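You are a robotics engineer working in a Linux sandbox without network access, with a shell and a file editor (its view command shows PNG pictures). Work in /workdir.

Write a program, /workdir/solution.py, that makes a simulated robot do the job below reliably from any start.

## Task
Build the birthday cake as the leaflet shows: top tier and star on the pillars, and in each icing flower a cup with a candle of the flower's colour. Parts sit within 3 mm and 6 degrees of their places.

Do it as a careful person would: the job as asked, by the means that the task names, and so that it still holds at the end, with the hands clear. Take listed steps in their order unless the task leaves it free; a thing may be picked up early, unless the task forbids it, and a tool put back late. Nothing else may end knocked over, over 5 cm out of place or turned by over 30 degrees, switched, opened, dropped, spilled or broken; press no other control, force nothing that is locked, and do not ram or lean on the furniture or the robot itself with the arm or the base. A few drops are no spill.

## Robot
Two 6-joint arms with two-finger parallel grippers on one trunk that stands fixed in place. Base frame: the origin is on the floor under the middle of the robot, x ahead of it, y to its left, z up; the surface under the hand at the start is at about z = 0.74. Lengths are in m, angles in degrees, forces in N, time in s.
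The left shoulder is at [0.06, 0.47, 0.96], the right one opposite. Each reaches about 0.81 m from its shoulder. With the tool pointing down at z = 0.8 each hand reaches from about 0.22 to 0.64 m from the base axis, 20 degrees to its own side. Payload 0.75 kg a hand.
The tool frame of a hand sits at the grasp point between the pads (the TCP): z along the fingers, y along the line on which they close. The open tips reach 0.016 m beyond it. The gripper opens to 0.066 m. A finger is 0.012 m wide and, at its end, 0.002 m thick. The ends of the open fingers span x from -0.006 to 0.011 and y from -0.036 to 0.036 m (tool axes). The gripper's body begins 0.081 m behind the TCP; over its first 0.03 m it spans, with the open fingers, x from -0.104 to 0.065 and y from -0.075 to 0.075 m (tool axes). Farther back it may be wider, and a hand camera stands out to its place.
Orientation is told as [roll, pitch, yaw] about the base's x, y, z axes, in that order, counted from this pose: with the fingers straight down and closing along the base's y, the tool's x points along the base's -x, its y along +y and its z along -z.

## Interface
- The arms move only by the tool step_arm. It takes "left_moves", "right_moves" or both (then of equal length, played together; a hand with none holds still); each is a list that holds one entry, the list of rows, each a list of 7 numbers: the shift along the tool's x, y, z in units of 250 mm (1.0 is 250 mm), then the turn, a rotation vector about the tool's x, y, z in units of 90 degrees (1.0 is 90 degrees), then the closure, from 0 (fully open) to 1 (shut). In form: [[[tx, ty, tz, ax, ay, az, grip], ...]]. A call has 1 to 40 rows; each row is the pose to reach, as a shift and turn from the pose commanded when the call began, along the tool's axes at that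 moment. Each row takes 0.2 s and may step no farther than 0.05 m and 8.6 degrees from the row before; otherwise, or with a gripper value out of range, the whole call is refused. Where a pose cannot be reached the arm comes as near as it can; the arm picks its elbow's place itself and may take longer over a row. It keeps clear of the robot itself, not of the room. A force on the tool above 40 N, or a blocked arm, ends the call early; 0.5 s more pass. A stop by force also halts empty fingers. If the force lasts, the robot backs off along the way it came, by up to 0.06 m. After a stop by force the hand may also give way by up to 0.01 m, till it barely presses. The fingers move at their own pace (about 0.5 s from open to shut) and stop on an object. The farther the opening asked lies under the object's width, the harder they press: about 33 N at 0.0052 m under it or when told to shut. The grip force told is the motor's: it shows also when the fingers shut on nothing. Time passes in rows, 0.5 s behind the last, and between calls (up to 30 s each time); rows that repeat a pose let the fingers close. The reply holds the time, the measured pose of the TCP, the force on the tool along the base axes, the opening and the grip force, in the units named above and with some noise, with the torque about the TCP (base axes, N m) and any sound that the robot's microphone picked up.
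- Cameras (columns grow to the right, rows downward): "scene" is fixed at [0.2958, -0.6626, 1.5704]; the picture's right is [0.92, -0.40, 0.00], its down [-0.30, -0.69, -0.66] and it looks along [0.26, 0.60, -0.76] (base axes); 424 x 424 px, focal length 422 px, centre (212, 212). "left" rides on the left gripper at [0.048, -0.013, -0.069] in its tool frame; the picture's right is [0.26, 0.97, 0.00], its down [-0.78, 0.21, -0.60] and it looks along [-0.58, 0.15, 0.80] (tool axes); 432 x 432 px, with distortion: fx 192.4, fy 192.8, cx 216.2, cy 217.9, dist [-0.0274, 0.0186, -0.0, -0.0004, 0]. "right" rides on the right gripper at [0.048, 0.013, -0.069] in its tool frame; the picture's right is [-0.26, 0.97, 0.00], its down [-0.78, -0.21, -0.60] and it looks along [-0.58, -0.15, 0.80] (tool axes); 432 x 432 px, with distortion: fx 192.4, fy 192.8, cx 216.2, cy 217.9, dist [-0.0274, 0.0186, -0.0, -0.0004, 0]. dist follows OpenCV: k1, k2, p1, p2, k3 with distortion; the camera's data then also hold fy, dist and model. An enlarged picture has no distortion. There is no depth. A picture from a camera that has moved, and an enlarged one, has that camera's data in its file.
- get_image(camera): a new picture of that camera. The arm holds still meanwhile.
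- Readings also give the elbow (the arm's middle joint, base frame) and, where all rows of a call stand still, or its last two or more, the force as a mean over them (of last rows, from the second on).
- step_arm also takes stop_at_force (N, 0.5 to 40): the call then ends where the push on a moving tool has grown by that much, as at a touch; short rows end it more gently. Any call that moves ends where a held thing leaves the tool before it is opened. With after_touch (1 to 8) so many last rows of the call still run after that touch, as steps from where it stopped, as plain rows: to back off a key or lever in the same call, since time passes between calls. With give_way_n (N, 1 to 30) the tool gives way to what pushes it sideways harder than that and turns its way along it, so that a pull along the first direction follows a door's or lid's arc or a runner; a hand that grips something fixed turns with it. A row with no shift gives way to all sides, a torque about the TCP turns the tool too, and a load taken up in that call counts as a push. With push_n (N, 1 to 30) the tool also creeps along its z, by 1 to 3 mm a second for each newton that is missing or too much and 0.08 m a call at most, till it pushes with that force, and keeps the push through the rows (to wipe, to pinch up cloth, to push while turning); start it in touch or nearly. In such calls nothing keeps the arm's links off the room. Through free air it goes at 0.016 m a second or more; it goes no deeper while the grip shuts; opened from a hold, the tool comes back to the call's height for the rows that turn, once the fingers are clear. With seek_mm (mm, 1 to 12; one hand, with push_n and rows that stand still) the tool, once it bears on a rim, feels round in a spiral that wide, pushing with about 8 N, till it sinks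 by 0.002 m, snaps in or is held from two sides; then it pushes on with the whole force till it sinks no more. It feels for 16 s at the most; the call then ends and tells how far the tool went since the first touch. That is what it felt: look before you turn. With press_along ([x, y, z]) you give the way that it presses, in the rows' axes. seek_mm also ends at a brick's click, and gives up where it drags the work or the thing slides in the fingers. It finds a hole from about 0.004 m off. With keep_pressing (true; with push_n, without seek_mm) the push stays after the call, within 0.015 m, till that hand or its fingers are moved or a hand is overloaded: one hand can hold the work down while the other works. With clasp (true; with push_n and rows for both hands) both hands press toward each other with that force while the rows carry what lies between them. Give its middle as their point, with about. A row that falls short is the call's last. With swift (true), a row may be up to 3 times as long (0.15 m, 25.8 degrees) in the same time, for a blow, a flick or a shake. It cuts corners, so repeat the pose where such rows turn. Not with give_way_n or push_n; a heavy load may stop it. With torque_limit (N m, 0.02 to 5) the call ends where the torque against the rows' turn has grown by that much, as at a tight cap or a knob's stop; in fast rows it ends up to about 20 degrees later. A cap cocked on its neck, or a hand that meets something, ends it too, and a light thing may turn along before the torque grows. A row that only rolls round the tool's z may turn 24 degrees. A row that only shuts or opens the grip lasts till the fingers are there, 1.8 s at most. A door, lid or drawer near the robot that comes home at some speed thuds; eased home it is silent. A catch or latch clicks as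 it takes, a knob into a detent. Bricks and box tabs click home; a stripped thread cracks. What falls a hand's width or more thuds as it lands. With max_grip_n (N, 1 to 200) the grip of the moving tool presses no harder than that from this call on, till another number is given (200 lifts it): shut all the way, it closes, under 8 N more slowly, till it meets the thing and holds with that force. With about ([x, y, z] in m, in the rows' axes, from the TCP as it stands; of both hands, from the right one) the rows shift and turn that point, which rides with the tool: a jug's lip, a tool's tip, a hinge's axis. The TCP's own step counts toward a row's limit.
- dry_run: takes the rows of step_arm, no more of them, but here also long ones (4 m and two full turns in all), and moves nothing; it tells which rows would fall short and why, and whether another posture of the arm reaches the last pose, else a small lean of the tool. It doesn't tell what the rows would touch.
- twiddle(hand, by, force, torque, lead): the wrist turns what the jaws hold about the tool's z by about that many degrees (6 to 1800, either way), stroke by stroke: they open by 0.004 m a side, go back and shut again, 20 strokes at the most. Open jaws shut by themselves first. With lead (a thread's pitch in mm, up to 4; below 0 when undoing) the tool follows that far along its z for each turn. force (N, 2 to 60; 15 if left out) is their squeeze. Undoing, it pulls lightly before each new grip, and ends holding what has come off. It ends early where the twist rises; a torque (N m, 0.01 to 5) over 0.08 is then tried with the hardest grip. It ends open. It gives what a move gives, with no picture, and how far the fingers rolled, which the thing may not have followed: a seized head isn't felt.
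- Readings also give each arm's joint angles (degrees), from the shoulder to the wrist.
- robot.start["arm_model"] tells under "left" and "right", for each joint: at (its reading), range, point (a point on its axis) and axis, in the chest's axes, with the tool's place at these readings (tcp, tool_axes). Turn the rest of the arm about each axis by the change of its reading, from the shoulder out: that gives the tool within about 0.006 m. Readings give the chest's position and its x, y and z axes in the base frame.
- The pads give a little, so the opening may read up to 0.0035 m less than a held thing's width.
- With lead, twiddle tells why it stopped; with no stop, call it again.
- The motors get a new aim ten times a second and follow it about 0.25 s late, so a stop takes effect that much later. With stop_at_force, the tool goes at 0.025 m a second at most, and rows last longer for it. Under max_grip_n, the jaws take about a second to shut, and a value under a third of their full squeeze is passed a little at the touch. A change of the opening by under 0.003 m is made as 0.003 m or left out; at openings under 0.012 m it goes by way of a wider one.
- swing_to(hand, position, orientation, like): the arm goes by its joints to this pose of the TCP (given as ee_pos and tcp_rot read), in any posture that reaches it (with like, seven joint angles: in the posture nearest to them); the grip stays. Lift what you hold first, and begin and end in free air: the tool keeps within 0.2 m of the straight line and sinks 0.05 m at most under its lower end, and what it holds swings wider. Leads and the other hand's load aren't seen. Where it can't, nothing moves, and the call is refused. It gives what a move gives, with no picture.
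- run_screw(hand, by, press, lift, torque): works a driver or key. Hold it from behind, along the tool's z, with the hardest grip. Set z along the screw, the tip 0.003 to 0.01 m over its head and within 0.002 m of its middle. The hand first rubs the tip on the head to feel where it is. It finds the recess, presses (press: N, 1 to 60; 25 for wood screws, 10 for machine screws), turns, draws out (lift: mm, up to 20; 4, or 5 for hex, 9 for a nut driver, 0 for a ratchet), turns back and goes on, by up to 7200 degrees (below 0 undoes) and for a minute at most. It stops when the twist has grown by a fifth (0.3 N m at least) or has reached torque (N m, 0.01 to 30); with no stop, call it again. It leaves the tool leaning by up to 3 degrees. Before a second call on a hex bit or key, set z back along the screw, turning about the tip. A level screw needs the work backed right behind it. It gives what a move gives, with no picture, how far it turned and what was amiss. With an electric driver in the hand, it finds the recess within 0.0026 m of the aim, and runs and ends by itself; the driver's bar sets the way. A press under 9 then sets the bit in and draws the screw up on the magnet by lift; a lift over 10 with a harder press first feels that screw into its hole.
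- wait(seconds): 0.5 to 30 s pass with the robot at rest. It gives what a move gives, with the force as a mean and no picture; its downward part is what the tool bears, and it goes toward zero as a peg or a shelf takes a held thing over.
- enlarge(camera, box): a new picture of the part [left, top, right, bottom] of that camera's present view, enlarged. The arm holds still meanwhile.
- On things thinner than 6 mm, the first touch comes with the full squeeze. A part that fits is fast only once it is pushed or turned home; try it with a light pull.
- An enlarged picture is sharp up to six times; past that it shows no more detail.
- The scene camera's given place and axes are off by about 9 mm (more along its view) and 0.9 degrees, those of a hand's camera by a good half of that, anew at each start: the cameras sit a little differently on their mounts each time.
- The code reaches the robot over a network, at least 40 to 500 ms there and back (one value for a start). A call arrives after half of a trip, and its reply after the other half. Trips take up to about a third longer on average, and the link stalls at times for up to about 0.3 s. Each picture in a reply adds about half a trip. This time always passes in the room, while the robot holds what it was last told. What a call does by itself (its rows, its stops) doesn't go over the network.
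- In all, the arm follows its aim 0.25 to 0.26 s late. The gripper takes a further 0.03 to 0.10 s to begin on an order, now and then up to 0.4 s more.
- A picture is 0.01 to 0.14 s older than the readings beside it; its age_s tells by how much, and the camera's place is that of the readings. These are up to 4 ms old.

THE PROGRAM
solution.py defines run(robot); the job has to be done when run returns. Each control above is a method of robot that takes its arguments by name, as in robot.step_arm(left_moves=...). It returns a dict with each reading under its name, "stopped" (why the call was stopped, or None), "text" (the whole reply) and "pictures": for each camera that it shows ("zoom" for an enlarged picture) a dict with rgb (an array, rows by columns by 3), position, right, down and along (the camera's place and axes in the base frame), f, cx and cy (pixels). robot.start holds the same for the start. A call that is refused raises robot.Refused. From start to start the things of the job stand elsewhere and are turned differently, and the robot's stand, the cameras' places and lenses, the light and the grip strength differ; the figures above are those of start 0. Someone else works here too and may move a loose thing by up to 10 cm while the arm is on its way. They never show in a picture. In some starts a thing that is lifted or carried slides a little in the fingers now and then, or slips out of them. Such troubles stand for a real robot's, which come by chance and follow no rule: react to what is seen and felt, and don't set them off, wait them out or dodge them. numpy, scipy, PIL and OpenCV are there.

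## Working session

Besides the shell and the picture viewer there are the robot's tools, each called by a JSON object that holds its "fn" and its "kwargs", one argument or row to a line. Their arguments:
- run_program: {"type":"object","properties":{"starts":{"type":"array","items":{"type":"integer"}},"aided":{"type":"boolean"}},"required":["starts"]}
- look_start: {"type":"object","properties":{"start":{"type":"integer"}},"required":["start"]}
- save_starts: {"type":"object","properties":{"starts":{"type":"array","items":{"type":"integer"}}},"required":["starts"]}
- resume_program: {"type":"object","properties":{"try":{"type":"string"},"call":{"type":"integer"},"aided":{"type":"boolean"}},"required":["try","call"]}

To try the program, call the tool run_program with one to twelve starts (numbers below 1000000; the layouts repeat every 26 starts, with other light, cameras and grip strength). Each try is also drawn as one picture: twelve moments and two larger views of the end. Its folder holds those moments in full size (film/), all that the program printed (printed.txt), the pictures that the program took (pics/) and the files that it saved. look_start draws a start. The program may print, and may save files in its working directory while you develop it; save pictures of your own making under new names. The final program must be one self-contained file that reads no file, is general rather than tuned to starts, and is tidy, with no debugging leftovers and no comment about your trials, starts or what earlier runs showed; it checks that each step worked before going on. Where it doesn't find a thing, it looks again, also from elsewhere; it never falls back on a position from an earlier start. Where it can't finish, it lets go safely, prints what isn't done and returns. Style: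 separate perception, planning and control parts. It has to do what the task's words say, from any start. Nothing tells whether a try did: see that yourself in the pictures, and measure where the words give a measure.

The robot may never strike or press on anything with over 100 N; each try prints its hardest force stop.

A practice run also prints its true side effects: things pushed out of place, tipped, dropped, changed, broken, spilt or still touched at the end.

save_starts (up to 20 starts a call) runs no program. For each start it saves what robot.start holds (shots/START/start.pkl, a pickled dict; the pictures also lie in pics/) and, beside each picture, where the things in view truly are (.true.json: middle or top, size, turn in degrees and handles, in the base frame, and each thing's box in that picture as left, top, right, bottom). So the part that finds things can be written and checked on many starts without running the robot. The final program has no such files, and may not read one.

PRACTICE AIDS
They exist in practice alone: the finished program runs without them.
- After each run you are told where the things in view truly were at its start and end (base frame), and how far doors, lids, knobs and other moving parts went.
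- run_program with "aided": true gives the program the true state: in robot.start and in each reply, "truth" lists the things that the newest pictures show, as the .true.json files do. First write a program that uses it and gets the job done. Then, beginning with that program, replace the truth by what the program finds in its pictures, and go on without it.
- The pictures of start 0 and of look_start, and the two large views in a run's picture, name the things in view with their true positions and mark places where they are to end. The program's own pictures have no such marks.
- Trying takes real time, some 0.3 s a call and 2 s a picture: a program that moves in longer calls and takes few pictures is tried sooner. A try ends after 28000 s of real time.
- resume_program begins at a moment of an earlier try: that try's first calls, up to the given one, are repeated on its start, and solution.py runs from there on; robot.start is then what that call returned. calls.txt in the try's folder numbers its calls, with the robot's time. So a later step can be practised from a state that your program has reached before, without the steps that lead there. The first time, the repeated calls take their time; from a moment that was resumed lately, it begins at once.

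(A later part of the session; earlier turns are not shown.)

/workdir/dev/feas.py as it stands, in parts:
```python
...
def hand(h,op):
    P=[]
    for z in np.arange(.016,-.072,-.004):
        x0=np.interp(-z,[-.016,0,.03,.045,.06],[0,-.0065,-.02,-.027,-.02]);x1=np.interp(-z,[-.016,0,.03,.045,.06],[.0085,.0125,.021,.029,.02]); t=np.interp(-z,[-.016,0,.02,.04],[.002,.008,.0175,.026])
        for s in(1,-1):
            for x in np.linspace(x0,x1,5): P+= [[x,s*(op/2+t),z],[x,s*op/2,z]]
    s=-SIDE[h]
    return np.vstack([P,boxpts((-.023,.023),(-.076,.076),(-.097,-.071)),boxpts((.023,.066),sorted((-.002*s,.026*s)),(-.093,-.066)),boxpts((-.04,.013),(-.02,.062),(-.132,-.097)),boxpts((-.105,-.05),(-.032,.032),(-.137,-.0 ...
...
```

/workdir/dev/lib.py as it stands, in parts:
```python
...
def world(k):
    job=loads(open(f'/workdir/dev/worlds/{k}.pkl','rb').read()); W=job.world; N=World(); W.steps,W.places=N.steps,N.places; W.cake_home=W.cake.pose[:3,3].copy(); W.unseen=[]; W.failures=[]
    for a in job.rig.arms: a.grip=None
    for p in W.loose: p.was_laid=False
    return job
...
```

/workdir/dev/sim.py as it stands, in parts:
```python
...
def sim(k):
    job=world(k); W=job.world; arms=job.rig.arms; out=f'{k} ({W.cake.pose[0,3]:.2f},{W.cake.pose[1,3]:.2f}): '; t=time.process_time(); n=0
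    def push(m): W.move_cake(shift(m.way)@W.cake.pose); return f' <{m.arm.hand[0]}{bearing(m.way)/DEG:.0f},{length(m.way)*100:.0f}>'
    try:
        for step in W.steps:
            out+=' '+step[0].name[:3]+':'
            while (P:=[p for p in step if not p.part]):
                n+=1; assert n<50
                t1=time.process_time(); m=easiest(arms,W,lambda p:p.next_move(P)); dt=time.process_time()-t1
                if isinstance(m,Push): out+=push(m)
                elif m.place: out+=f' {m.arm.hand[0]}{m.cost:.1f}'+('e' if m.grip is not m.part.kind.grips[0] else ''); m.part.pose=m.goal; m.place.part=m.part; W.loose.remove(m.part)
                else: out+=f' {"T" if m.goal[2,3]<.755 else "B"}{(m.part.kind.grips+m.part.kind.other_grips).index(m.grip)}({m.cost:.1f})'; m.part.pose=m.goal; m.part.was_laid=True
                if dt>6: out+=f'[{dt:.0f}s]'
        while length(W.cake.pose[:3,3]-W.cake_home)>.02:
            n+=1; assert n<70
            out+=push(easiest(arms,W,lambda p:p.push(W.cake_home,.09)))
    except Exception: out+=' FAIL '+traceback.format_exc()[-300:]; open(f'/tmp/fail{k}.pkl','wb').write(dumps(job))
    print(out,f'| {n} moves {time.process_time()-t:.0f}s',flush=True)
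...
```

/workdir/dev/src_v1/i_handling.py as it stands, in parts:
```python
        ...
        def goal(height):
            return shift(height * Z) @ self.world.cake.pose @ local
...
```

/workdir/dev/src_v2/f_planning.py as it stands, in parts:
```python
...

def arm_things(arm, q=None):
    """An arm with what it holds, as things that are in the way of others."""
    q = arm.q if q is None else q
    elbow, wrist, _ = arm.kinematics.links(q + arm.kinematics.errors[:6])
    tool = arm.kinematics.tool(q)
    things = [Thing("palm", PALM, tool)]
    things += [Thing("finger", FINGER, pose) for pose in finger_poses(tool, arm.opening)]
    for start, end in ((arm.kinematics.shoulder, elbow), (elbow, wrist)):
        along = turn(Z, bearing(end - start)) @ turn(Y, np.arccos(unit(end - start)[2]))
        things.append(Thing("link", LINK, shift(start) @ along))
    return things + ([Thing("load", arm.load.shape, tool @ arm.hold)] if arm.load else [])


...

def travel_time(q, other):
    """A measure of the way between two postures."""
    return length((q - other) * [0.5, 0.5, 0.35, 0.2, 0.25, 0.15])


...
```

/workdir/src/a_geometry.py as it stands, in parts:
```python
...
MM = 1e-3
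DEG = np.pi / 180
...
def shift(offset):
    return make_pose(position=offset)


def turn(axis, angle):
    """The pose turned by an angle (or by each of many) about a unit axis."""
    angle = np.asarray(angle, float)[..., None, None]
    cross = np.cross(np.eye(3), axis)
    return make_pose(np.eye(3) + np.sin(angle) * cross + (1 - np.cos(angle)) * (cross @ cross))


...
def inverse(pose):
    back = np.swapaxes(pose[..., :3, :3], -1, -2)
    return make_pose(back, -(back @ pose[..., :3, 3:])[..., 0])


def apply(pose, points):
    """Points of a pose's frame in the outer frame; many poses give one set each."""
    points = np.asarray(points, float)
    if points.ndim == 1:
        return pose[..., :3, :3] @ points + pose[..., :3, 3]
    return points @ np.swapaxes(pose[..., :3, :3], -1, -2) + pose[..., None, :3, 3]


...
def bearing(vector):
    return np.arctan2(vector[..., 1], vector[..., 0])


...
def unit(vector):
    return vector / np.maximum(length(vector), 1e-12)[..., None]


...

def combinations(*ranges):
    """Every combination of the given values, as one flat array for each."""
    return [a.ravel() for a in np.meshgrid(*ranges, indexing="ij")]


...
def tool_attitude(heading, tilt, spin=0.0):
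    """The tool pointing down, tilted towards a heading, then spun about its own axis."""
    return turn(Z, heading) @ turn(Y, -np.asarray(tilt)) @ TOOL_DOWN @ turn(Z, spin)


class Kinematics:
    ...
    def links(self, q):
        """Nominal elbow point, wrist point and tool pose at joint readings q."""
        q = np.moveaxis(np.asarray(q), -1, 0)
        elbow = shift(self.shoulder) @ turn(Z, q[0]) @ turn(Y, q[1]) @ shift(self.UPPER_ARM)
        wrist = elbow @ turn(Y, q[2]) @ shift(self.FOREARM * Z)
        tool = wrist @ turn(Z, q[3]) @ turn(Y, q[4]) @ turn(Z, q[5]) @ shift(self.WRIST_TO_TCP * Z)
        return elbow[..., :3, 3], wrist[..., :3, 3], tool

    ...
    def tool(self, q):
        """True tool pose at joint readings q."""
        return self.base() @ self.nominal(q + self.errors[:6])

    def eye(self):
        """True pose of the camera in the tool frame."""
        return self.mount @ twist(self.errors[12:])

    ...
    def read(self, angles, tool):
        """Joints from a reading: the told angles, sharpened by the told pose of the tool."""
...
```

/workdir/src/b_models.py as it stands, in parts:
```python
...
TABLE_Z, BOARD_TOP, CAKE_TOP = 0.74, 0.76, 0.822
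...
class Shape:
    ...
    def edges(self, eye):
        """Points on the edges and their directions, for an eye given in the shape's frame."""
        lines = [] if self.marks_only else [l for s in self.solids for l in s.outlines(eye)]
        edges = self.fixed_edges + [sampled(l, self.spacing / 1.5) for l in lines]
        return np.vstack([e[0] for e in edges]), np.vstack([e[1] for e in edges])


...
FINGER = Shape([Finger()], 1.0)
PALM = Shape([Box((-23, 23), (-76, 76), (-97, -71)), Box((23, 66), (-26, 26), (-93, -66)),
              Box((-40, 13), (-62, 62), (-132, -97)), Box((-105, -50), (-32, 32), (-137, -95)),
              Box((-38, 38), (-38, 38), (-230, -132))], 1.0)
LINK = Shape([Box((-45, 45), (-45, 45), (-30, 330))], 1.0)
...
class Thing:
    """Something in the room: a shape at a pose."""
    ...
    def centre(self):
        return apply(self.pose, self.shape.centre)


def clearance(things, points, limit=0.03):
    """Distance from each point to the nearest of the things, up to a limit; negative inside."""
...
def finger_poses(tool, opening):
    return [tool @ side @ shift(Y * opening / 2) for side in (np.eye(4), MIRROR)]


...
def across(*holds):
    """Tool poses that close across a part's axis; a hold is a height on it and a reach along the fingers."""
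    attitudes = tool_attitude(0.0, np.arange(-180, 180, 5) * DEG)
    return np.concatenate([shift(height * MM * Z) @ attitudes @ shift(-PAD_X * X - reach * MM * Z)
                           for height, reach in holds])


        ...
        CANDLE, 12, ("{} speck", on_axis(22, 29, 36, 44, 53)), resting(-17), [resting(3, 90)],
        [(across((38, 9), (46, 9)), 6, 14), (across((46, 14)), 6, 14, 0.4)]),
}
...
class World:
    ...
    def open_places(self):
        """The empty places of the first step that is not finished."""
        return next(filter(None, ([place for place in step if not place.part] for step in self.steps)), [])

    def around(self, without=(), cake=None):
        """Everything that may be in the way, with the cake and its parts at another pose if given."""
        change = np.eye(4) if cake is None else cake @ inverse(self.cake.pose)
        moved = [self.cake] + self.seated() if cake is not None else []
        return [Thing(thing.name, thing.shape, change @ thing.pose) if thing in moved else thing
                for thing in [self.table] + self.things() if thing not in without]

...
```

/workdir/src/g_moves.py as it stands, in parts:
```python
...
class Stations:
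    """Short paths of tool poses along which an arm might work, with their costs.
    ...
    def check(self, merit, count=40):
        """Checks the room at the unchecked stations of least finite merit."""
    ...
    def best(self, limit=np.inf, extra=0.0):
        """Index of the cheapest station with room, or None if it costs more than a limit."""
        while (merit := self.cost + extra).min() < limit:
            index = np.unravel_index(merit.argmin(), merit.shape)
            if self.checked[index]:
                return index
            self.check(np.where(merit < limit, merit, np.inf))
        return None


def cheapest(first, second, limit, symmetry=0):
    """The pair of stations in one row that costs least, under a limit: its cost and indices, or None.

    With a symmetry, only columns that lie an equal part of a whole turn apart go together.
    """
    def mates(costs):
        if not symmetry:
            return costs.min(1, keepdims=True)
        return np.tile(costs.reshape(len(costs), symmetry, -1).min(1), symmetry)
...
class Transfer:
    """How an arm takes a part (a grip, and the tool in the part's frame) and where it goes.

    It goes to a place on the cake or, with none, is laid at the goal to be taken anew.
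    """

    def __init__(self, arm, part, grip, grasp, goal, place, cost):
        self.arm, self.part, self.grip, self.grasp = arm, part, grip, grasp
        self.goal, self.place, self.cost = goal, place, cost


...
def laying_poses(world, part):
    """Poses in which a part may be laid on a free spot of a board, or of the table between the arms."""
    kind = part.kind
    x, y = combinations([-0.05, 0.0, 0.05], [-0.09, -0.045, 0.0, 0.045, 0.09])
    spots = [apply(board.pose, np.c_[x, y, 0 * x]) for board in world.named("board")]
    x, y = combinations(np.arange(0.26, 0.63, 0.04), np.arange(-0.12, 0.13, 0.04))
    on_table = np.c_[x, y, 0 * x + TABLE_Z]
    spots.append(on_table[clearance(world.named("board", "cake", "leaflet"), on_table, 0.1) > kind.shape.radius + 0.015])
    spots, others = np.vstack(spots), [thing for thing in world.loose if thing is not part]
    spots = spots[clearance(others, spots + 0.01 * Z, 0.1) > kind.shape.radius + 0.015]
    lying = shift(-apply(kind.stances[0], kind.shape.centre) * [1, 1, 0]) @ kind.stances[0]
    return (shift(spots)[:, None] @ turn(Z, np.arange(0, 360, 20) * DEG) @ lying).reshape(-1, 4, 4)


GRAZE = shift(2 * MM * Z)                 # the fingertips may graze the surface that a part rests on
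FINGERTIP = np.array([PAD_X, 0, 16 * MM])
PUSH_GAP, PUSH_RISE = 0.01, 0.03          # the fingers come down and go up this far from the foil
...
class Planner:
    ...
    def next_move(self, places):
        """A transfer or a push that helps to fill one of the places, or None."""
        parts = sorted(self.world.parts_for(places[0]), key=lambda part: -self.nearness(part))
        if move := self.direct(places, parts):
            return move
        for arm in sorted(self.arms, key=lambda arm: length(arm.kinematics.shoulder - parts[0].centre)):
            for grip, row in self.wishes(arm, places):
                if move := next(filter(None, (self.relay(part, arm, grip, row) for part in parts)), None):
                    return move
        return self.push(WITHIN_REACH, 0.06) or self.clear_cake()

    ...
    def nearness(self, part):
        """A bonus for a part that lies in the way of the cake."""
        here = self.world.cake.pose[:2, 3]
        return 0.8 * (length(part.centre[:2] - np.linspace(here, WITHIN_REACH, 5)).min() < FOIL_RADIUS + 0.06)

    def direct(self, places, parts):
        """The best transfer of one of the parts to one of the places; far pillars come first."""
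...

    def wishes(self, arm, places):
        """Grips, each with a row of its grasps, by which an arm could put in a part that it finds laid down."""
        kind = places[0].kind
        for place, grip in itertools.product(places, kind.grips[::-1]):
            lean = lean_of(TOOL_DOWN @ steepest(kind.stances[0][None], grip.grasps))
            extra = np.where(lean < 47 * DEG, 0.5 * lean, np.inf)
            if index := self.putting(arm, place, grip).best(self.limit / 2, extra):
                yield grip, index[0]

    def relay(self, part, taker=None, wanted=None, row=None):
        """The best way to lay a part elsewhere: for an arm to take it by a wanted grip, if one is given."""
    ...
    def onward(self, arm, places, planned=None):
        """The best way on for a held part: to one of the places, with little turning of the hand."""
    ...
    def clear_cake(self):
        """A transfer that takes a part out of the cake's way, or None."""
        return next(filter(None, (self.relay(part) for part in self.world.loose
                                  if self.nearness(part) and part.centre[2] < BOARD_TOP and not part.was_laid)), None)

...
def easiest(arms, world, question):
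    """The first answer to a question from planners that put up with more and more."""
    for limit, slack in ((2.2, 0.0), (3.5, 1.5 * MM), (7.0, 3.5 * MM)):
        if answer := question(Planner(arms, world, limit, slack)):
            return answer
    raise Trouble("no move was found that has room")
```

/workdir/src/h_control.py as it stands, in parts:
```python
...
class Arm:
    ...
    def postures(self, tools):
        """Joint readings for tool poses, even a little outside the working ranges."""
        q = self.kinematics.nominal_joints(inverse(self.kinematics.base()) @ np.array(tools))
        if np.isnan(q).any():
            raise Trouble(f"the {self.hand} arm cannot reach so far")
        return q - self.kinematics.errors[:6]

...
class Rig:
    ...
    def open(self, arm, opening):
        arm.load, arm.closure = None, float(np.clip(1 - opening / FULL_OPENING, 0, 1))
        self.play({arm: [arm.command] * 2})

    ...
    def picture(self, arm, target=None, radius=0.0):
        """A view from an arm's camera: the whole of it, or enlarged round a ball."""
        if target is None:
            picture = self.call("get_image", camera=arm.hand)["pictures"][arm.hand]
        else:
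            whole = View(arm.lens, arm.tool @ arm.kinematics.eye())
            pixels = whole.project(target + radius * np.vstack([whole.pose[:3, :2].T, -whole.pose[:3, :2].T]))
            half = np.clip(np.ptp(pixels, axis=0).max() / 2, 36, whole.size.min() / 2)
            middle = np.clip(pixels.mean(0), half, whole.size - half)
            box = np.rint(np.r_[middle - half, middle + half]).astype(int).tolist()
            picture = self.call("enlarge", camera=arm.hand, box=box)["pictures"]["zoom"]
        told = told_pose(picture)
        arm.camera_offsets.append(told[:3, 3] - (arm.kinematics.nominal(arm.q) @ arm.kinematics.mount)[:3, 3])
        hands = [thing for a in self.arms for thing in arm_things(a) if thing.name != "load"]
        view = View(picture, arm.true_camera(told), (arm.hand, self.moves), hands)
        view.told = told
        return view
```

```bash
cd /workdir; cp -r src dev/src_v3; python3 - <<'E'
def sub(f,a,b,n=1):
    s=open(f).read(); assert s.count(a)>=1,(f,a); open(f,'w').write(s.replace(a,b) if n==0 else s.replace(a,b,n))
s=open('src/f_planning.py').read()
a=s.index("def arm_things("); b=s.index("def travel_time(")
s=s[:a]+'''def hand_things(tool, opening):
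    return [Thing("palm", PALM, tool)] + [Thing("finger", FINGER, pose) for pose in finger_poses(tool, opening)]


def arm_things(arm, q=None, opening=None):
    """An arm as things that are in the way of others: as it is, or empty at a posture and opening."""
    load = [arm.load] if arm.load and q is None else []
    q, opening = (arm.q, arm.opening) if q is None else (q, opening)
    elbow, wrist, _ = arm.kinematics.links(q + arm.kinematics.errors[:6])
    things = hand_things(arm.kinematics.tool(q), opening)
    for start, end in ((arm.kinematics.shoulder, elbow), (elbow, wrist)):
        along = turn(Z, bearing(end - start)) @ turn(Y, np.arccos(unit(end - start)[2]))
        things.append(Thing("link", LINK, shift(start) @ along))
    return things + load


def hand_room(tools, obstacles, opening, limit, stride=1, load=()):
    """Free space round a hand beyond its safety margins, at each of many poses; load: points that it holds."""
    fingers = np.vstack([*(apply(pose, FINGER.corners) for pose in finger_poses(np.eye(4), opening)), *load])
    points = apply(tools, np.vstack([fingers, PALM.corners])[::stride])
    margins = np.r_[np.interp(fingers[:, 2], [-0.04, 0], [3 * MM, 1 * MM]), [7 * MM] * len(PALM.corners)]
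    return np.minimum((clearance(obstacles, points, limit + 7 * MM) - margins[::stride]).min(-1), limit)


def room(arm, q, obstacles, opening=None, limit=0.02, stride=1):
    """Free space round the arm beyond its safety margins, at each of many joint readings.

    The hand is taken as it is, or empty at a given opening. A stride over 1 makes it a quick look.
    """
    q = np.atleast_2d(q)
    load = apply(arm.hold, arm.load.shape.edges(X)[0][::3]) if arm.load and opening is None else ()
    spare = hand_room(arm.kinematics.tool(q), obstacles, opening or arm.opening, limit, stride, load)
    elbow, wrist, _ = arm.kinematics.links(q + arm.kinematics.errors[:6])
    forearm = elbow[:, None] + (wrist - elbow)[:, None] * np.linspace(0, 1, 7)[:, None]
    return np.minimum(spare, clearance(obstacles, forearm, limit + 0.055).min(1) - 0.055)


'''+s[b:]
open('src/f_planning.py','w').write(s)
sub('src/h_control.py','''for thing in arm_things(a) if thing.name != "load"]''','''for thing in arm_things(a, a.q, a.opening)]''')
sub('src/g_moves.py','''        return None


def cheapest(''','''        return None

    def assortment(self, limit):
        """The indices of the cheapest station with room in every third row, as far as it is under a limit."""
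        rows = np.arange(0, len(self.cost), 3)
        wanted = np.isin(np.arange(len(self.cost)), rows)[:, None] & (self.cost < limit)
        self.check(np.where(wanted, self.cost, np.inf), wanted.sum())
        return [(row, self.cost[row].argmin()) for row in rows if self.cost[row].min() < limit]


def cheapest(''')
sub('src/g_moves.py','''    It goes to a place on the cake or, with none, is laid at the goal to be taken anew.
    """

    def __init__(self, arm, part, grip, grasp, goal, place, cost):
        self.arm, self.part, self.grip, self.grasp = arm, part, grip, grasp
        self.goal, self.place, self.cost = goal, place, cost
''','''    It goes to a place on the cake, or is passed on at the goal by a sequel of the other arm.
    With neither, it is laid at the goal to be taken anew.
    """

    def __init__(self, arm, part, grip, grasp, goal=None, place=None, cost=0.0, sequel=None):
        self.arm, self.part, self.grip, self.grasp = arm, part, grip, grasp
        self.goal, self.place, self.cost, self.sequel = goal, place, cost, sequel
''')
sub('src/g_moves.py','''        if move := self.direct(places, parts):
            return move
''','''        if move := self.direct(places, parts) or first(self.handover(places, part) for part in parts):
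            return move
''')
sub('src/g_moves.py','''next(filter(None, (self.relay(part, arm, grip, row) for part in parts)), None):''','''first(self.relay(part, arm, grip, row) for part in parts):''')
sub('src/g_moves.py','''        return next(filter(None, (self.relay(part) for part in self.world.loose
                                  if self.nearness(part) and part.centre[2] < BOARD_TOP and not part.was_laid)), None)''','''        return first(self.relay(part) for part in self.world.loose
                     if self.nearness(part) and part.centre[2] < BOARD_TOP and not part.was_laid)''')
sub('src/b_models.py','''next(filter(None, ([place for place in step if not place.part] for step in self.steps)), [])''','''first([place for place in step if not place.part] for step in self.steps) or []''')
sub('src/a_geometry.py','''def combinations(''','''def first(answers):
    """The first of the answers that is not empty, or None."""
    return next(filter(None, answers), None)


def combinations(''')
sub('src/g_moves.py','''    def wishes(self, arm, places):''','''    def handover(self, places, part):
        """A good way to pass a part through the air to an arm that can put it in, or None."""
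        kind, offers = part.kind, []
        for (giver, taker), wanted in itertools.product(itertools.permutations(self.arms), kind.grips):
            costs = np.full(len(wanted.grasps), np.inf)
            for putting in (self.putting(taker, place, wanted) for place in places):
                for index in putting.assortment(self.limit):
                    costs[index[0]] = min(costs[index[0]], putting.cost[index] + wanted.cost)
            grasps, costs = wanted.grasps[np.isfinite(costs), ::3], costs[np.isfinite(costs), None]
            for grip in kind.other_grips if len(costs) else ():
                taking = self.taking(giver, part, grip)
                for index in taking.assortment(self.limit - costs.min()):
                    given = grip.grasps[index]
                    spare = hand_room(grasps, hand_things(given, grip.opening), wanted.opening, 6 * MM, 3)
                    total = taking.cost[index] + costs + np.where(spare > 2 * MM, (1 - spare / (6 * MM)) ** 2, np.inf)
                    best = np.unravel_index(total.argmin(), total.shape)
                    offers.append(Transfer(giver, part, grip, given, cost=total[best],
                                           sequel=Transfer(taker, part, wanted, grasps[best])))
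        offers = sorted((offer for offer in offers if offer.cost < self.limit), key=lambda offer: offer.cost)
        return first(self.meeting(offer) for offer in offers[:12])

    def meeting(self, giving):
        """The transfer with a goal in the air at which both arms are at ease and have room, or None."""
        taking, obstacles = giving.sequel, self.world.around([giving.part])
        x, y, z, heading, tilt, spin = combinations(
            (0.34, 0.42, 0.5), (-0.06, 0.0, 0.06), (0.96, 1.03), np.arange(-150, 151, 25) * DEG,
            np.arange(25, 86, 15) * DEG, np.arange(0, 360, 20) * DEG)
        poses = shift(np.c_[x, y, z]) @ tool_attitude(heading, tilt, spin) @ inverse(giving.grasp)
        paths = [poses[:, None] @ own.grasp @ shift(np.outer([0, -HANDOVER_GAP], Z)) for own in (giving, taking)]
        give, take = (Stations(own.arm, path, [obstacles] * 2, own.grip.opening, -4 * MM)
                      for own, path in zip((giving, taking), paths))
        level = sum(path[:, 0, 2, 2] + 1 for path in paths) ** 2 / 4
        give.cost += level
        give.cost, take.cost, give.checked, take.checked = (
            values[:, None] for values in (give.cost, take.cost, give.checked, take.checked))
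        for _ in range(8):
            if not (found := cheapest(give, take, self.limit)):
                return None
            row = found[1][0]
            other = arm_things(giving.arm, give.q[row, 0], giving.grip.width)
            if room(taking.arm, take.q[row], other, taking.grip.opening).min() > 1.5 * MM:
                giving.goal = poses[row]
                return giving
            give.cost[row] = np.inf
        return None

    def wishes(self, arm, places):''')
sub('src/g_moves.py',"FINGERTIP = np.array","HANDOVER_GAP = 0.035                      # a hand comes and goes this far along its fingers\nFINGERTIP = np.array")
sub('src/g_moves.py',"np.arange(0.26, 0.63, 0.04)","np.arange(0.26, 0.43, 0.04)")
sub('src/b_models.py',"(across((46, 14)), 6, 14, 0.4)]),","(across((46, 14)), 6, 14, 0.4)], [(across((26, 11)), 6, 14)]),")
sub('dev/sim.py',"                elif m.place:","""                elif m.sequel:
                    T=m.sequel; a=T.arm; a.load,a.grip,a.hold=m.part,T.grip,inverse(T.grasp); W.loose.remove(m.part); q0=a.q; m.part.pose=m.goal; a.q=a.postures(m.goal@T.grasp)
                    o=easiest(arms,W,lambda p:p.onward(a,P)); a.load=None; a.q=q0
                    out+=f' H{m.arm.hand[0]}({m.cost:.1f}>{o.cost:.1f})'; m.part.pose=o.goal; o.place.part=m.part
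                elif m.place:""")
E
grep -n "first" src/*.py | grep -v '"""' | head -30
```

```text
src/a_geometry.py:107:def first(answers):
src/b_models.py:390:        return first([place for place in step if not place.part] for step in self.steps) or []
src/c_fitting.py:142:    first, size = 6 * len(guesses), 6 * len(guesses) + 3 * len(stations)
src/c_fitting.py:158:            s = first + 3 * stations.index(view.station)
src/c_fitting.py:178:        turned += step[first:].reshape(-1, 3)
src/f_planning.py:102:def first_with_room(arm, q, cost, obstacles, margin=0.015):
src/f_planning.py:121:    for best in first_with_room(arm, q, cost, obstacles):
src/f_planning.py:138:        best = next(first_with_room(arm, q, -fresh * (worth @ need), obstacles), None)
src/f_planning.py:160:        best = next(first_with_room(arm, q, np.where(steep, -apart, np.inf), obstacles), None)
src/g_moves.py:64:def cheapest(first, second, limit, symmetry=0):
src/g_moves.py:74:    while (total := first.cost + mates(second.cost)).min() < limit:
src/g_moves.py:79:        if first.checked[one] and second.checked[other]:
src/g_moves.py:81:        for own, partner in ((first, second), (second, first)):
src/g_moves.py:150:        if move := self.direct(places, parts) or first(self.handover(places, part) for part in parts):
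src/g_moves.py:154:                if move := first(self.relay(part, arm, grip, row) for part in parts):
src/g_moves.py:216:        return first(self.meeting(offer) for offer in offers[:12])
src/g_moves.py:285:            first = 0 if symmetry else yaw_of(part.pose if planned is None else planned) - yaw_of(seat)
src/g_moves.py:286:            goals = seat @ turn(Z, first + turns)
src/g_moves.py:309:        return first(self.relay(part) for part in self.world.loose
src/h_control.py:135:        for first in range(0, len(next(iter(commands.values()))), 40):
src/h_control.py:138:                poses = np.array(poses[first:first + 40])
src/h_control.py:143:                arm.command = poses[first:first + 40][-1]
src/i_scout.py:57:        for best in first_with_room(arm, q, cost, self.obstacles(arm)):
```

```bash
cd /workdir; python3 - <<'E'
import re
def sub(f,a,b,n=1):
    s=open(f).read(); assert s.count(a)>=1,(f,a); open(f,'w').write(s.replace(a,b) if n==0 else s.replace(a,b,n))
for f in ('a_geometry','b_models','g_moves'):
    s=open(f'src/{f}.py').read(); open(f'src/{f}.py','w').write(re.sub(r'\bfirst\(','first_answer(',s))
s=open('src/g_moves.py').read()
a=s.index("        paths = [poses[:, None] @ own.grasp"); b=s.index("    def wishes(")
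s=s[:a]+'''        ways = poses[:, None, None], shift(np.outer([0, -HANDOVER_GAP], Z))
        give, take = (Stations(own.arm, ways[0] @ own.grasp @ ways[1], [obstacles] * 2, own.grip.opening, -4 * MM)
                      for own in (giving, taking))
        for stations in (give, take):
            stations.cost += (1 + stations.paths[..., 0, 2, 2]) ** 2 / 2
        for _ in range(8):
            if not (found := cheapest(give, take, self.limit)):
                return None
            index = found[1]
            giver = arm_things(giving.arm, give.q[index][0], giving.grip.width)
            if room(taking.arm, take.q[index], giver, taking.grip.opening).min() > 1.5 * MM:
                giving.goal = poses[index[0]]
                return giving
            give.cost[index] = np.inf
        return None

'''+s[b:]
open('src/g_moves.py','w').write(s)
E
cd dev; OMP_NUM_THREADS=1 timeout 570 python3 sim.py
```

```text
0 (0.54,-0.06):  pil: r0.3 r0.3 r0.3 r0.3 cup: l0.2 l0.4 Hl(0.8>0.1) Hl(0.6>0.2) <r130,6> <r140,6> B1(1.1) l0.5 <l-140,6> T3(4.0) r1.4 pla: r0.2 tie: r0.3 sta: r0.2 can: l0.2 l0.2 can: l0.2 l2.1e can: l0.2 Hl(1.0>0.1) <r-20,9> <r-20,5> | 26 moves 17s
1 (0.51,0.03):  pil: r0.3 r0.3 r0.3 r0.3 cup: l1.0 l0.5 l1.2 Hl(0.8>0.1) Hl(1.1>0.4) <l-140,6> <l-150,5> <r120,2> l2.1 pla: r0.2 tie: r0.3 sta: r0.2 can: l0.2 l0.2 can: l0.2 FAIL rocess_time(); m=easiest(arms,W,lambda p:p.next_move(P)); dt=time.process_time()-t1
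                              ~~~~~~~^^^^^^^^^^^^^^^^^^^^^^^^^^^^^^^^
  File "/tmp/sol_src.py", line 1659, in easiest
    raise Trouble("no move was found that has room")
sol.Trouble: no move was found that has room
 | 20 moves 19s
2 (0.39,-0.10):  pil: r0.3 r0.3 r0.3 r0.3 cup: l1.4 Hl(0.7>0.1) Hl(0.8>0.1) Hl(0.8>0.1) Hl(0.8>0.1) Hl(1.6>0.1) pla: r0.1 tie: r0.3 sta: r0.2 can: l0.2 Hl(0.9>0.1) can: l0.2 l0.7e can: l0.2 l0.3 | 19 moves 14s
3 (0.43,-0.01):  pil: r0.3 r0.3 r0.3 r0.3 cup: l0.2 l0.6 l1.9 Hl(0.6>0.1) Hl(0.6>0.1) <l-150,3> Hl(1.4>0.9) pla: r0.2 tie: r0.3 sta: r0.2 can: l0.2 Hl(0.7>0.1) can: l0.2 l0.3 can: l0.2 l0.2 <r30,3> | 21 moves 14s
4 (0.58,-0.21):  pil: r0.3 r0.3 r0.3 r0.3 cup: r0.3 r0.7 Hl(0.6>0.1) Hl(0.9>0.5) <r120,6> <r140,6> <r130,6> Hl(1.3>0.6) <r140,1> <r160,1> l1.1 pla: r0.2 tie: r0.3 sta: r0.8e can: l0.2 T1(1.5) r1.1e can: l0.2 T1(1.5) r1.1e can: l0.2 l0.2 <r-50,9> <r-50,9> | 28 moves 13s
5 (0.39,0.02):  pil: r0.3 r0.3 l0.4 r0.4 cup: l0.7 Hl(0.8>0.1) Hl(0.6>0.1) Hl(0.6>0.1) B2(1.0) l0.8 <l-60,5> FAIL rocess_time(); m=easiest(arms,W,lambda p:p.next_move(P)); dt=time.process_time()-t1
                              ~~~~~~~^^^^^^^^^^^^^^^^^^^^^^^^^^^^^^^^
  File "/tmp/sol_src.py", line 1659, in easiest
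    raise Trouble("no move was found that has room")
sol.Trouble: no move was found that has room
 | 12 moves 19s
6 (0.41,-0.11):  pil: r0.3 r0.3 r0.3 r0.3 cup: l0.6 l1.6 Hl(0.6>0.1) Hl(0.7>0.1) Hl(0.8>0.1) <r90,6> <r90,3> B3(2.8) l0.6 pla: r0.1 tie: r0.3 sta: r0.2 can: l0.2 l0.2 can: l0.2 l2.6e can: l0.2 Hl(0.9>0.1) <r-50,7> <l-130,6> | 24 moves 19s
7 (0.57,-0.05):  pil: r0.3 r0.3 r0.3 r0.3 cup: l0.3 l0.7 Hl(0.6>0.2) Hl(0.8>0.2) <r120,6> <r130,3> l1.6 T2(2.4) r1.2 pla: r0.2 tie: r0.3 sta: r0.2 can: l0.2 l0.2 can: l0.2 T1(1.7) r1.3e can: l0.2 Hl(1.2>0.1) <l-60,9> | 24 moves 15s
8 (0.52,-0.07):  pil: r0.3 r0.3 r0.3 r0.3 cup: l0.7 l0.2 l1.4 Hl(0.6>0.1) Hl(0.7>0.2) <r130,6> <r150,6> <l-140,3> Hl(1.8>0.4) pla: r0.2 tie: r0.3 sta: r0.6 can: l0.2 l0.3 can: l0.2 l0.2 can: l0.2 FAIL rocess_time(); m=easiest(arms,W,lambda p:p.next_move(P)); dt=time.process_time()-t1
                              ~~~~~~~^^^^^^^^^^^^^^^^^^^^^^^^^^^^^^^^
  File "/tmp/sol_src.py", line 1659, in easiest
    raise Trouble("no move was found that has room")
sol.Trouble: no move was found that has room
 | 22 moves 18s
9 (0.59,-0.04):  pil: r0.4 r0.3 r0.3 r0.3 cup: l0.3 l1.2 Hl(0.6>0.1) <r120,6> Hl(1.7>0.7) <r130,1> T2(0.8) l0.9 B1(0.8) l2.9 pla: r0.2 tie: r0.3 sta: r3.8e can: l0.2 B1(2.1) l4.0e can: l0.2 l0.2 can: l0.2 T1(1.7) r1.3e <l-50,7> | 26 moves 22s
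10 (0.38,-0.06):  pil: r0.3 r0.3 r0.3 r0.4 cup: l0.8 Hl(0.7>0.1) Hl(0.9>0.2) Hl(0.9>0.1) Hl(0.7>0.1) Hl(1.4>0.2) pla: r0.2 tie: r0.3 sta: r0.2 can: l0.2 l0.2 can: l0.2 l0.2 can: l0.2 r0.8e | 19 moves 14s
11 (0.43,-0.11):  pil: r0.3 r0.3 r0.3 r0.4 cup: l1.2 l1.5 Hl(0.8>0.1) Hl(0.7>0.1) Hl(0.9>0.1) Hl(1.4>0.6) pla: r0.1 tie: r0.3 sta: r0.2 can: l0.2 Hl(0.8>0.1) can: l0.2 l0.5 can: l0.2 Hl(0.8>0.1) | 19 moves 14s
12 (0.56,-0.00):  pil: r0.3 r0.3 r0.3 r0.3 cup: Hl(1.0>0.1) Hl(1.3>0.2) Hl(1.0>0.5) Hr(1.4>0.2) <l-120,6> <r130,6> B0(0.6) l0.6 <l-140,6> <r140,5> Hl(1.9>0.9) pla: r0.2 tie: r0.3 sta: r0.2 can: l0.2 T1(4.6)[7s] r1.4e can: l0.2 l0.3 can: l0.2 l0.2 <r20,9> <l-20,7> | 27 moves 19s
13 (0.48,-0.04):  pil: r0.3 r0.3 r0.3 r0.3 cup: l0.2 Hl(0.6>0.1) Hl(0.6>0.1) Hl(1.4>0.2) Hr(0.7>0.2) <r150,6> <l-150,2> l3.3 pla: r0.2 tie: r0.3 sta: r0.2 can: l0.2 FAIL rocess_time(); m=easiest(arms,W,lambda p:p.next_move(P)); dt=time.process_time()-t1
                              ~~~~~~~^^^^^^^^^^^^^^^^^^^^^^^^^^^^^^^^
  File "/tmp/sol_src.py", line 1659, in easiest
    raise Trouble("no move was found that has room")
sol.Trouble: no move was found that has room
 | 17 moves 18s
14 (0.41,-0.14):  pil: r0.3 r0.3 r0.3 r0.3 cup: l0.7 l1.6 Hl(0.6>0.1) Hl(0.8>0.1) Hl(0.8>0.1) Hl(0.6>0.1) pla: r0.2 tie: r0.3 sta: r0.2 can: l0.2 l0.3 can: l0.2 T1(1.3) r0.9e can: l0.2 r0.5 | 20 moves 15s
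```

```bash
cd /workdir; ls; ls src dev; wc -l src/*.py; cat dev/build.sh; cat dev/x8.py; cat dev/shim.py
```

```text
dev
mont.py
pics
runs
shots
solution.py
src
start0
dev:
build.sh
caketop.npy
cal1.py
cal2.py
cal3.py
cal4.py
common.py
e1.py
e2.py
e3.py
e4.py
e5.py
e6.py
e7.py
feas.py
fr.py
gripview.py
kin.py
lg.py
lib.py
obs5.pkl
old_h_job.py
old_i_handling.py
partview.py
prof.py
shim.py
show.py
sight6.pkl
sim.py
src_v1
src_v2
src_v3
t1.py
t10.py
t11.py
t12.py
t13.py
t14.py
t15.py
t16.py
t17.py
t18.py
t19.py
t2.py
t20.py
t21.py
t22.py
t23.py
t24.py
t25.py
t3.py
t4.py
t5.py
t6.py
t7.py
t8.py
t9.py
truth.py
worlds
x1.py
x2.py
x3.py
x4.py
x5.py
x6.py
x7.py
x8.py
x9.py

src:
a_geometry.py
b_models.py
c_fitting.py
d_finding.py
f_planning.py
g_moves.py
h_control.py
i_scout.py
j_handling.py
k_job.py
   206 src/a_geometry.py
   415 src/b_models.py
   210 src/c_fitting.py
   313 src/d_finding.py
   163 src/f_planning.py
   352 src/g_moves.py
   257 src/h_control.py
   302 src/i_scout.py
   115 src/j_handling.py
   116 src/k_job.py
  2449 total
#!/bin/bash
cd /workdir; cat src/[a-z]_*.py dev/shim.py dev/$1 > solution.py; python3 -c "import ast;ast.parse(open('/workdir/solution.py').read())"
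def main(robot):
    job=Job(robot); setjob(job); job.build(); job.finish()
    print('# setbacks',job.setbacks,'undone',[str(p) for p in job.world.places if not p.part])
run=dev(main)


# ---- dev shim
import pickle,time,traceback,io,sys
np.set_printoptions(precision=3,suppress=True,linewidth=200)
class Rec:
    def __init__(s,robot): s.r=robot; s.start=robot.start; s.Refused=robot.Refused; s.log=[]; s.n=0; s.truth=list(robot.start.get('truth',[])); s.t=0; s.real=0; s.marks=[]
    def __getattr__(s,name):
        def f(**k):
            t=time.time()
            try: r=getattr(s.r,name)(**k)
            except s.Refused as e: s.log.append(dict(name=name,args=k,refused=str(e))); raise
            s.real+=time.time()-t; s.t=r.get('t',s.t)
            if r.get('pictures'): s.n+=1
            if r.get('truth'): s.truth=r['truth']
            small={**r,'pictures':{c:{**p,'rgb':s.n} for c,p in r.get('pictures',{}).items()}}
            if r.get('stopped') or 'sound' in r.get('text','') or 'hear' in r.get('text',''): print('   !',len(s.log)+1,name,r.get('stopped'),[l for l in r['text'].split('\n') if 'left_' not in l and 'right_' not in l and 'chest' not in l][1:])
            s.log.append(dict(name=name,args=k,reply=small,dt=time.time()-t)); return r
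        return f
_NAMED={id(v):k for k,v in list(globals().items()) if isinstance(v,Shape)}; _NAMED.update({id(v):'KINDS:'+k for k,v in KINDS.items()})
class _P(pickle.Pickler):
    def persistent_id(s,o):
        if id(o) in _NAMED: return _NAMED[id(o)]
        if isinstance(o,np.ndarray) and o.shape==(432,432,3): return 'BLANK'
        if isinstance(o,type) and globals().get(o.__name__) is o: return o.__name__
        if type(o).__name__ in('Rec','Replay'): return 'REC'
class _U(pickle.Unpickler):
    def persistent_load(s,k): return np.zeros((432,432,3),np.uint8) if k=='BLANK' else KINDS[k[6:]] if k.startswith('KINDS:') else globals().get(k)
def dumps(o): b=io.BytesIO(); _P(b).dump(o); return b.getvalue()
def loads(b): return _U(io.BytesIO(b)).load()
REC=None
def mark(tag,o=None): REC.marks.append((len(REC.log),tag,dumps(o)))
def dev(main):
    def run(robot):
        global REC
        REC=Rec(robot); t=time.time(); c=time.process_time(); out=sys.stdout; sys.stdout=buf=io.StringIO()
        try: main(REC)
        except Exception: print(traceback.format_exc()[-1500:])
        sys.stdout=out; open('full.txt','w').write(buf.getvalue()); print(''.join(l for l in buf.getvalue().splitlines(True) if l.startswith(('#','   !','Traceback')) or 'Error' in l)[-700:])
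        print(f'calls {len(REC.log)} pics {REC.n} sim {REC.t:.0f} real {time.time()-t:.0f} in calls {REC.real:.0f}')
        pickle.dump(dict(start={**robot.start,'pictures':{c:{**p,'rgb':0} for c,p in robot.start.get('pictures',{}).items()}},log=REC.log,marks=REC.marks),open('rec.pkl','wb'))
    return run
def resumed(robot,d,tag,index=0):
    r=pickle.load(open(f'/workdir/runs/{d}/rec.pkl','rb')); job=loads([m for m in r['marks'] if m[1]==tag][index][2]); job.rig.robot=robot
    setjob(job); return job,r
def alltruth(r):
    out=[]
    for l in [r['start']]+[l.get('reply',{}) for l in r['log']]:
        for t in l.get('truth',[]) or []:
            if not any(o['name']==t['name'] and np.linalg.norm(np.subtract(o['centre'],t['centre']))<.004 for o in out): out.append(t)
    return out
def truthframe(job,T):
    c=[t for t in T if 'iced' in t['name']][0]; P=job.world.cake.pose; yaw=yaw_of(P)+wrap(c['yaw']*DEG-yaw_of(P),np.pi)
    return P@inverse(planar(*c['centre'][:2],CAKE_TOP,yaw))
def slim(v):
    import copy
    w=copy.copy(v); w.rgb=w.smooth=None; return w
def LOG(tag,*a,extra=()):
    if REC is None: return
    out=[]
    for x in a:
        if isinstance(x,View): mark('view',(tag,slim(x),[Thing(t.name,t.shape,t.pose) for t in JOB.world.things()+list(extra)+[r.load for r in JOB.rig.arms if r.load]]))
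        elif isinstance(x,Guess): out.append(f'[{x.score:.2f}/{x.seen:.0f}]')
        elif isinstance(x,np.ndarray) and x.shape==(6,) and not tag.startswith('down'): out.append(' '.join(f'{v:.1f}' for v in x[:3]/MM)+' / '+' '.join(f'{v:.1f}' for v in x[3:]/DEG)+';')
        elif isinstance(x,np.ndarray): out.append(' '.join(f'{v:.1f}' for v in x.ravel())+';')
        elif isinstance(x,float): out.append(f'{x:.4g}' if abs(x)<.1 else f'{x:.2f}')
        else: out.append(str(x))
    if tag.startswith('  '): print(tag.strip()[0]+':',*out,end=' ')
    elif out: print(len(REC.log),tag,*out)
def setjob(j):
    global JOB; JOB=j
_picture=Rig.picture
def _pic(self,*a,**k):
    v=_picture(self,*a,**k); v.n=REC.n; return v
Rig.picture=_pic
def CHECKPOINT(tag):
    if REC is not None: mark(tag,JOB); print(f'@{len(REC.log)}',end=' ')
```

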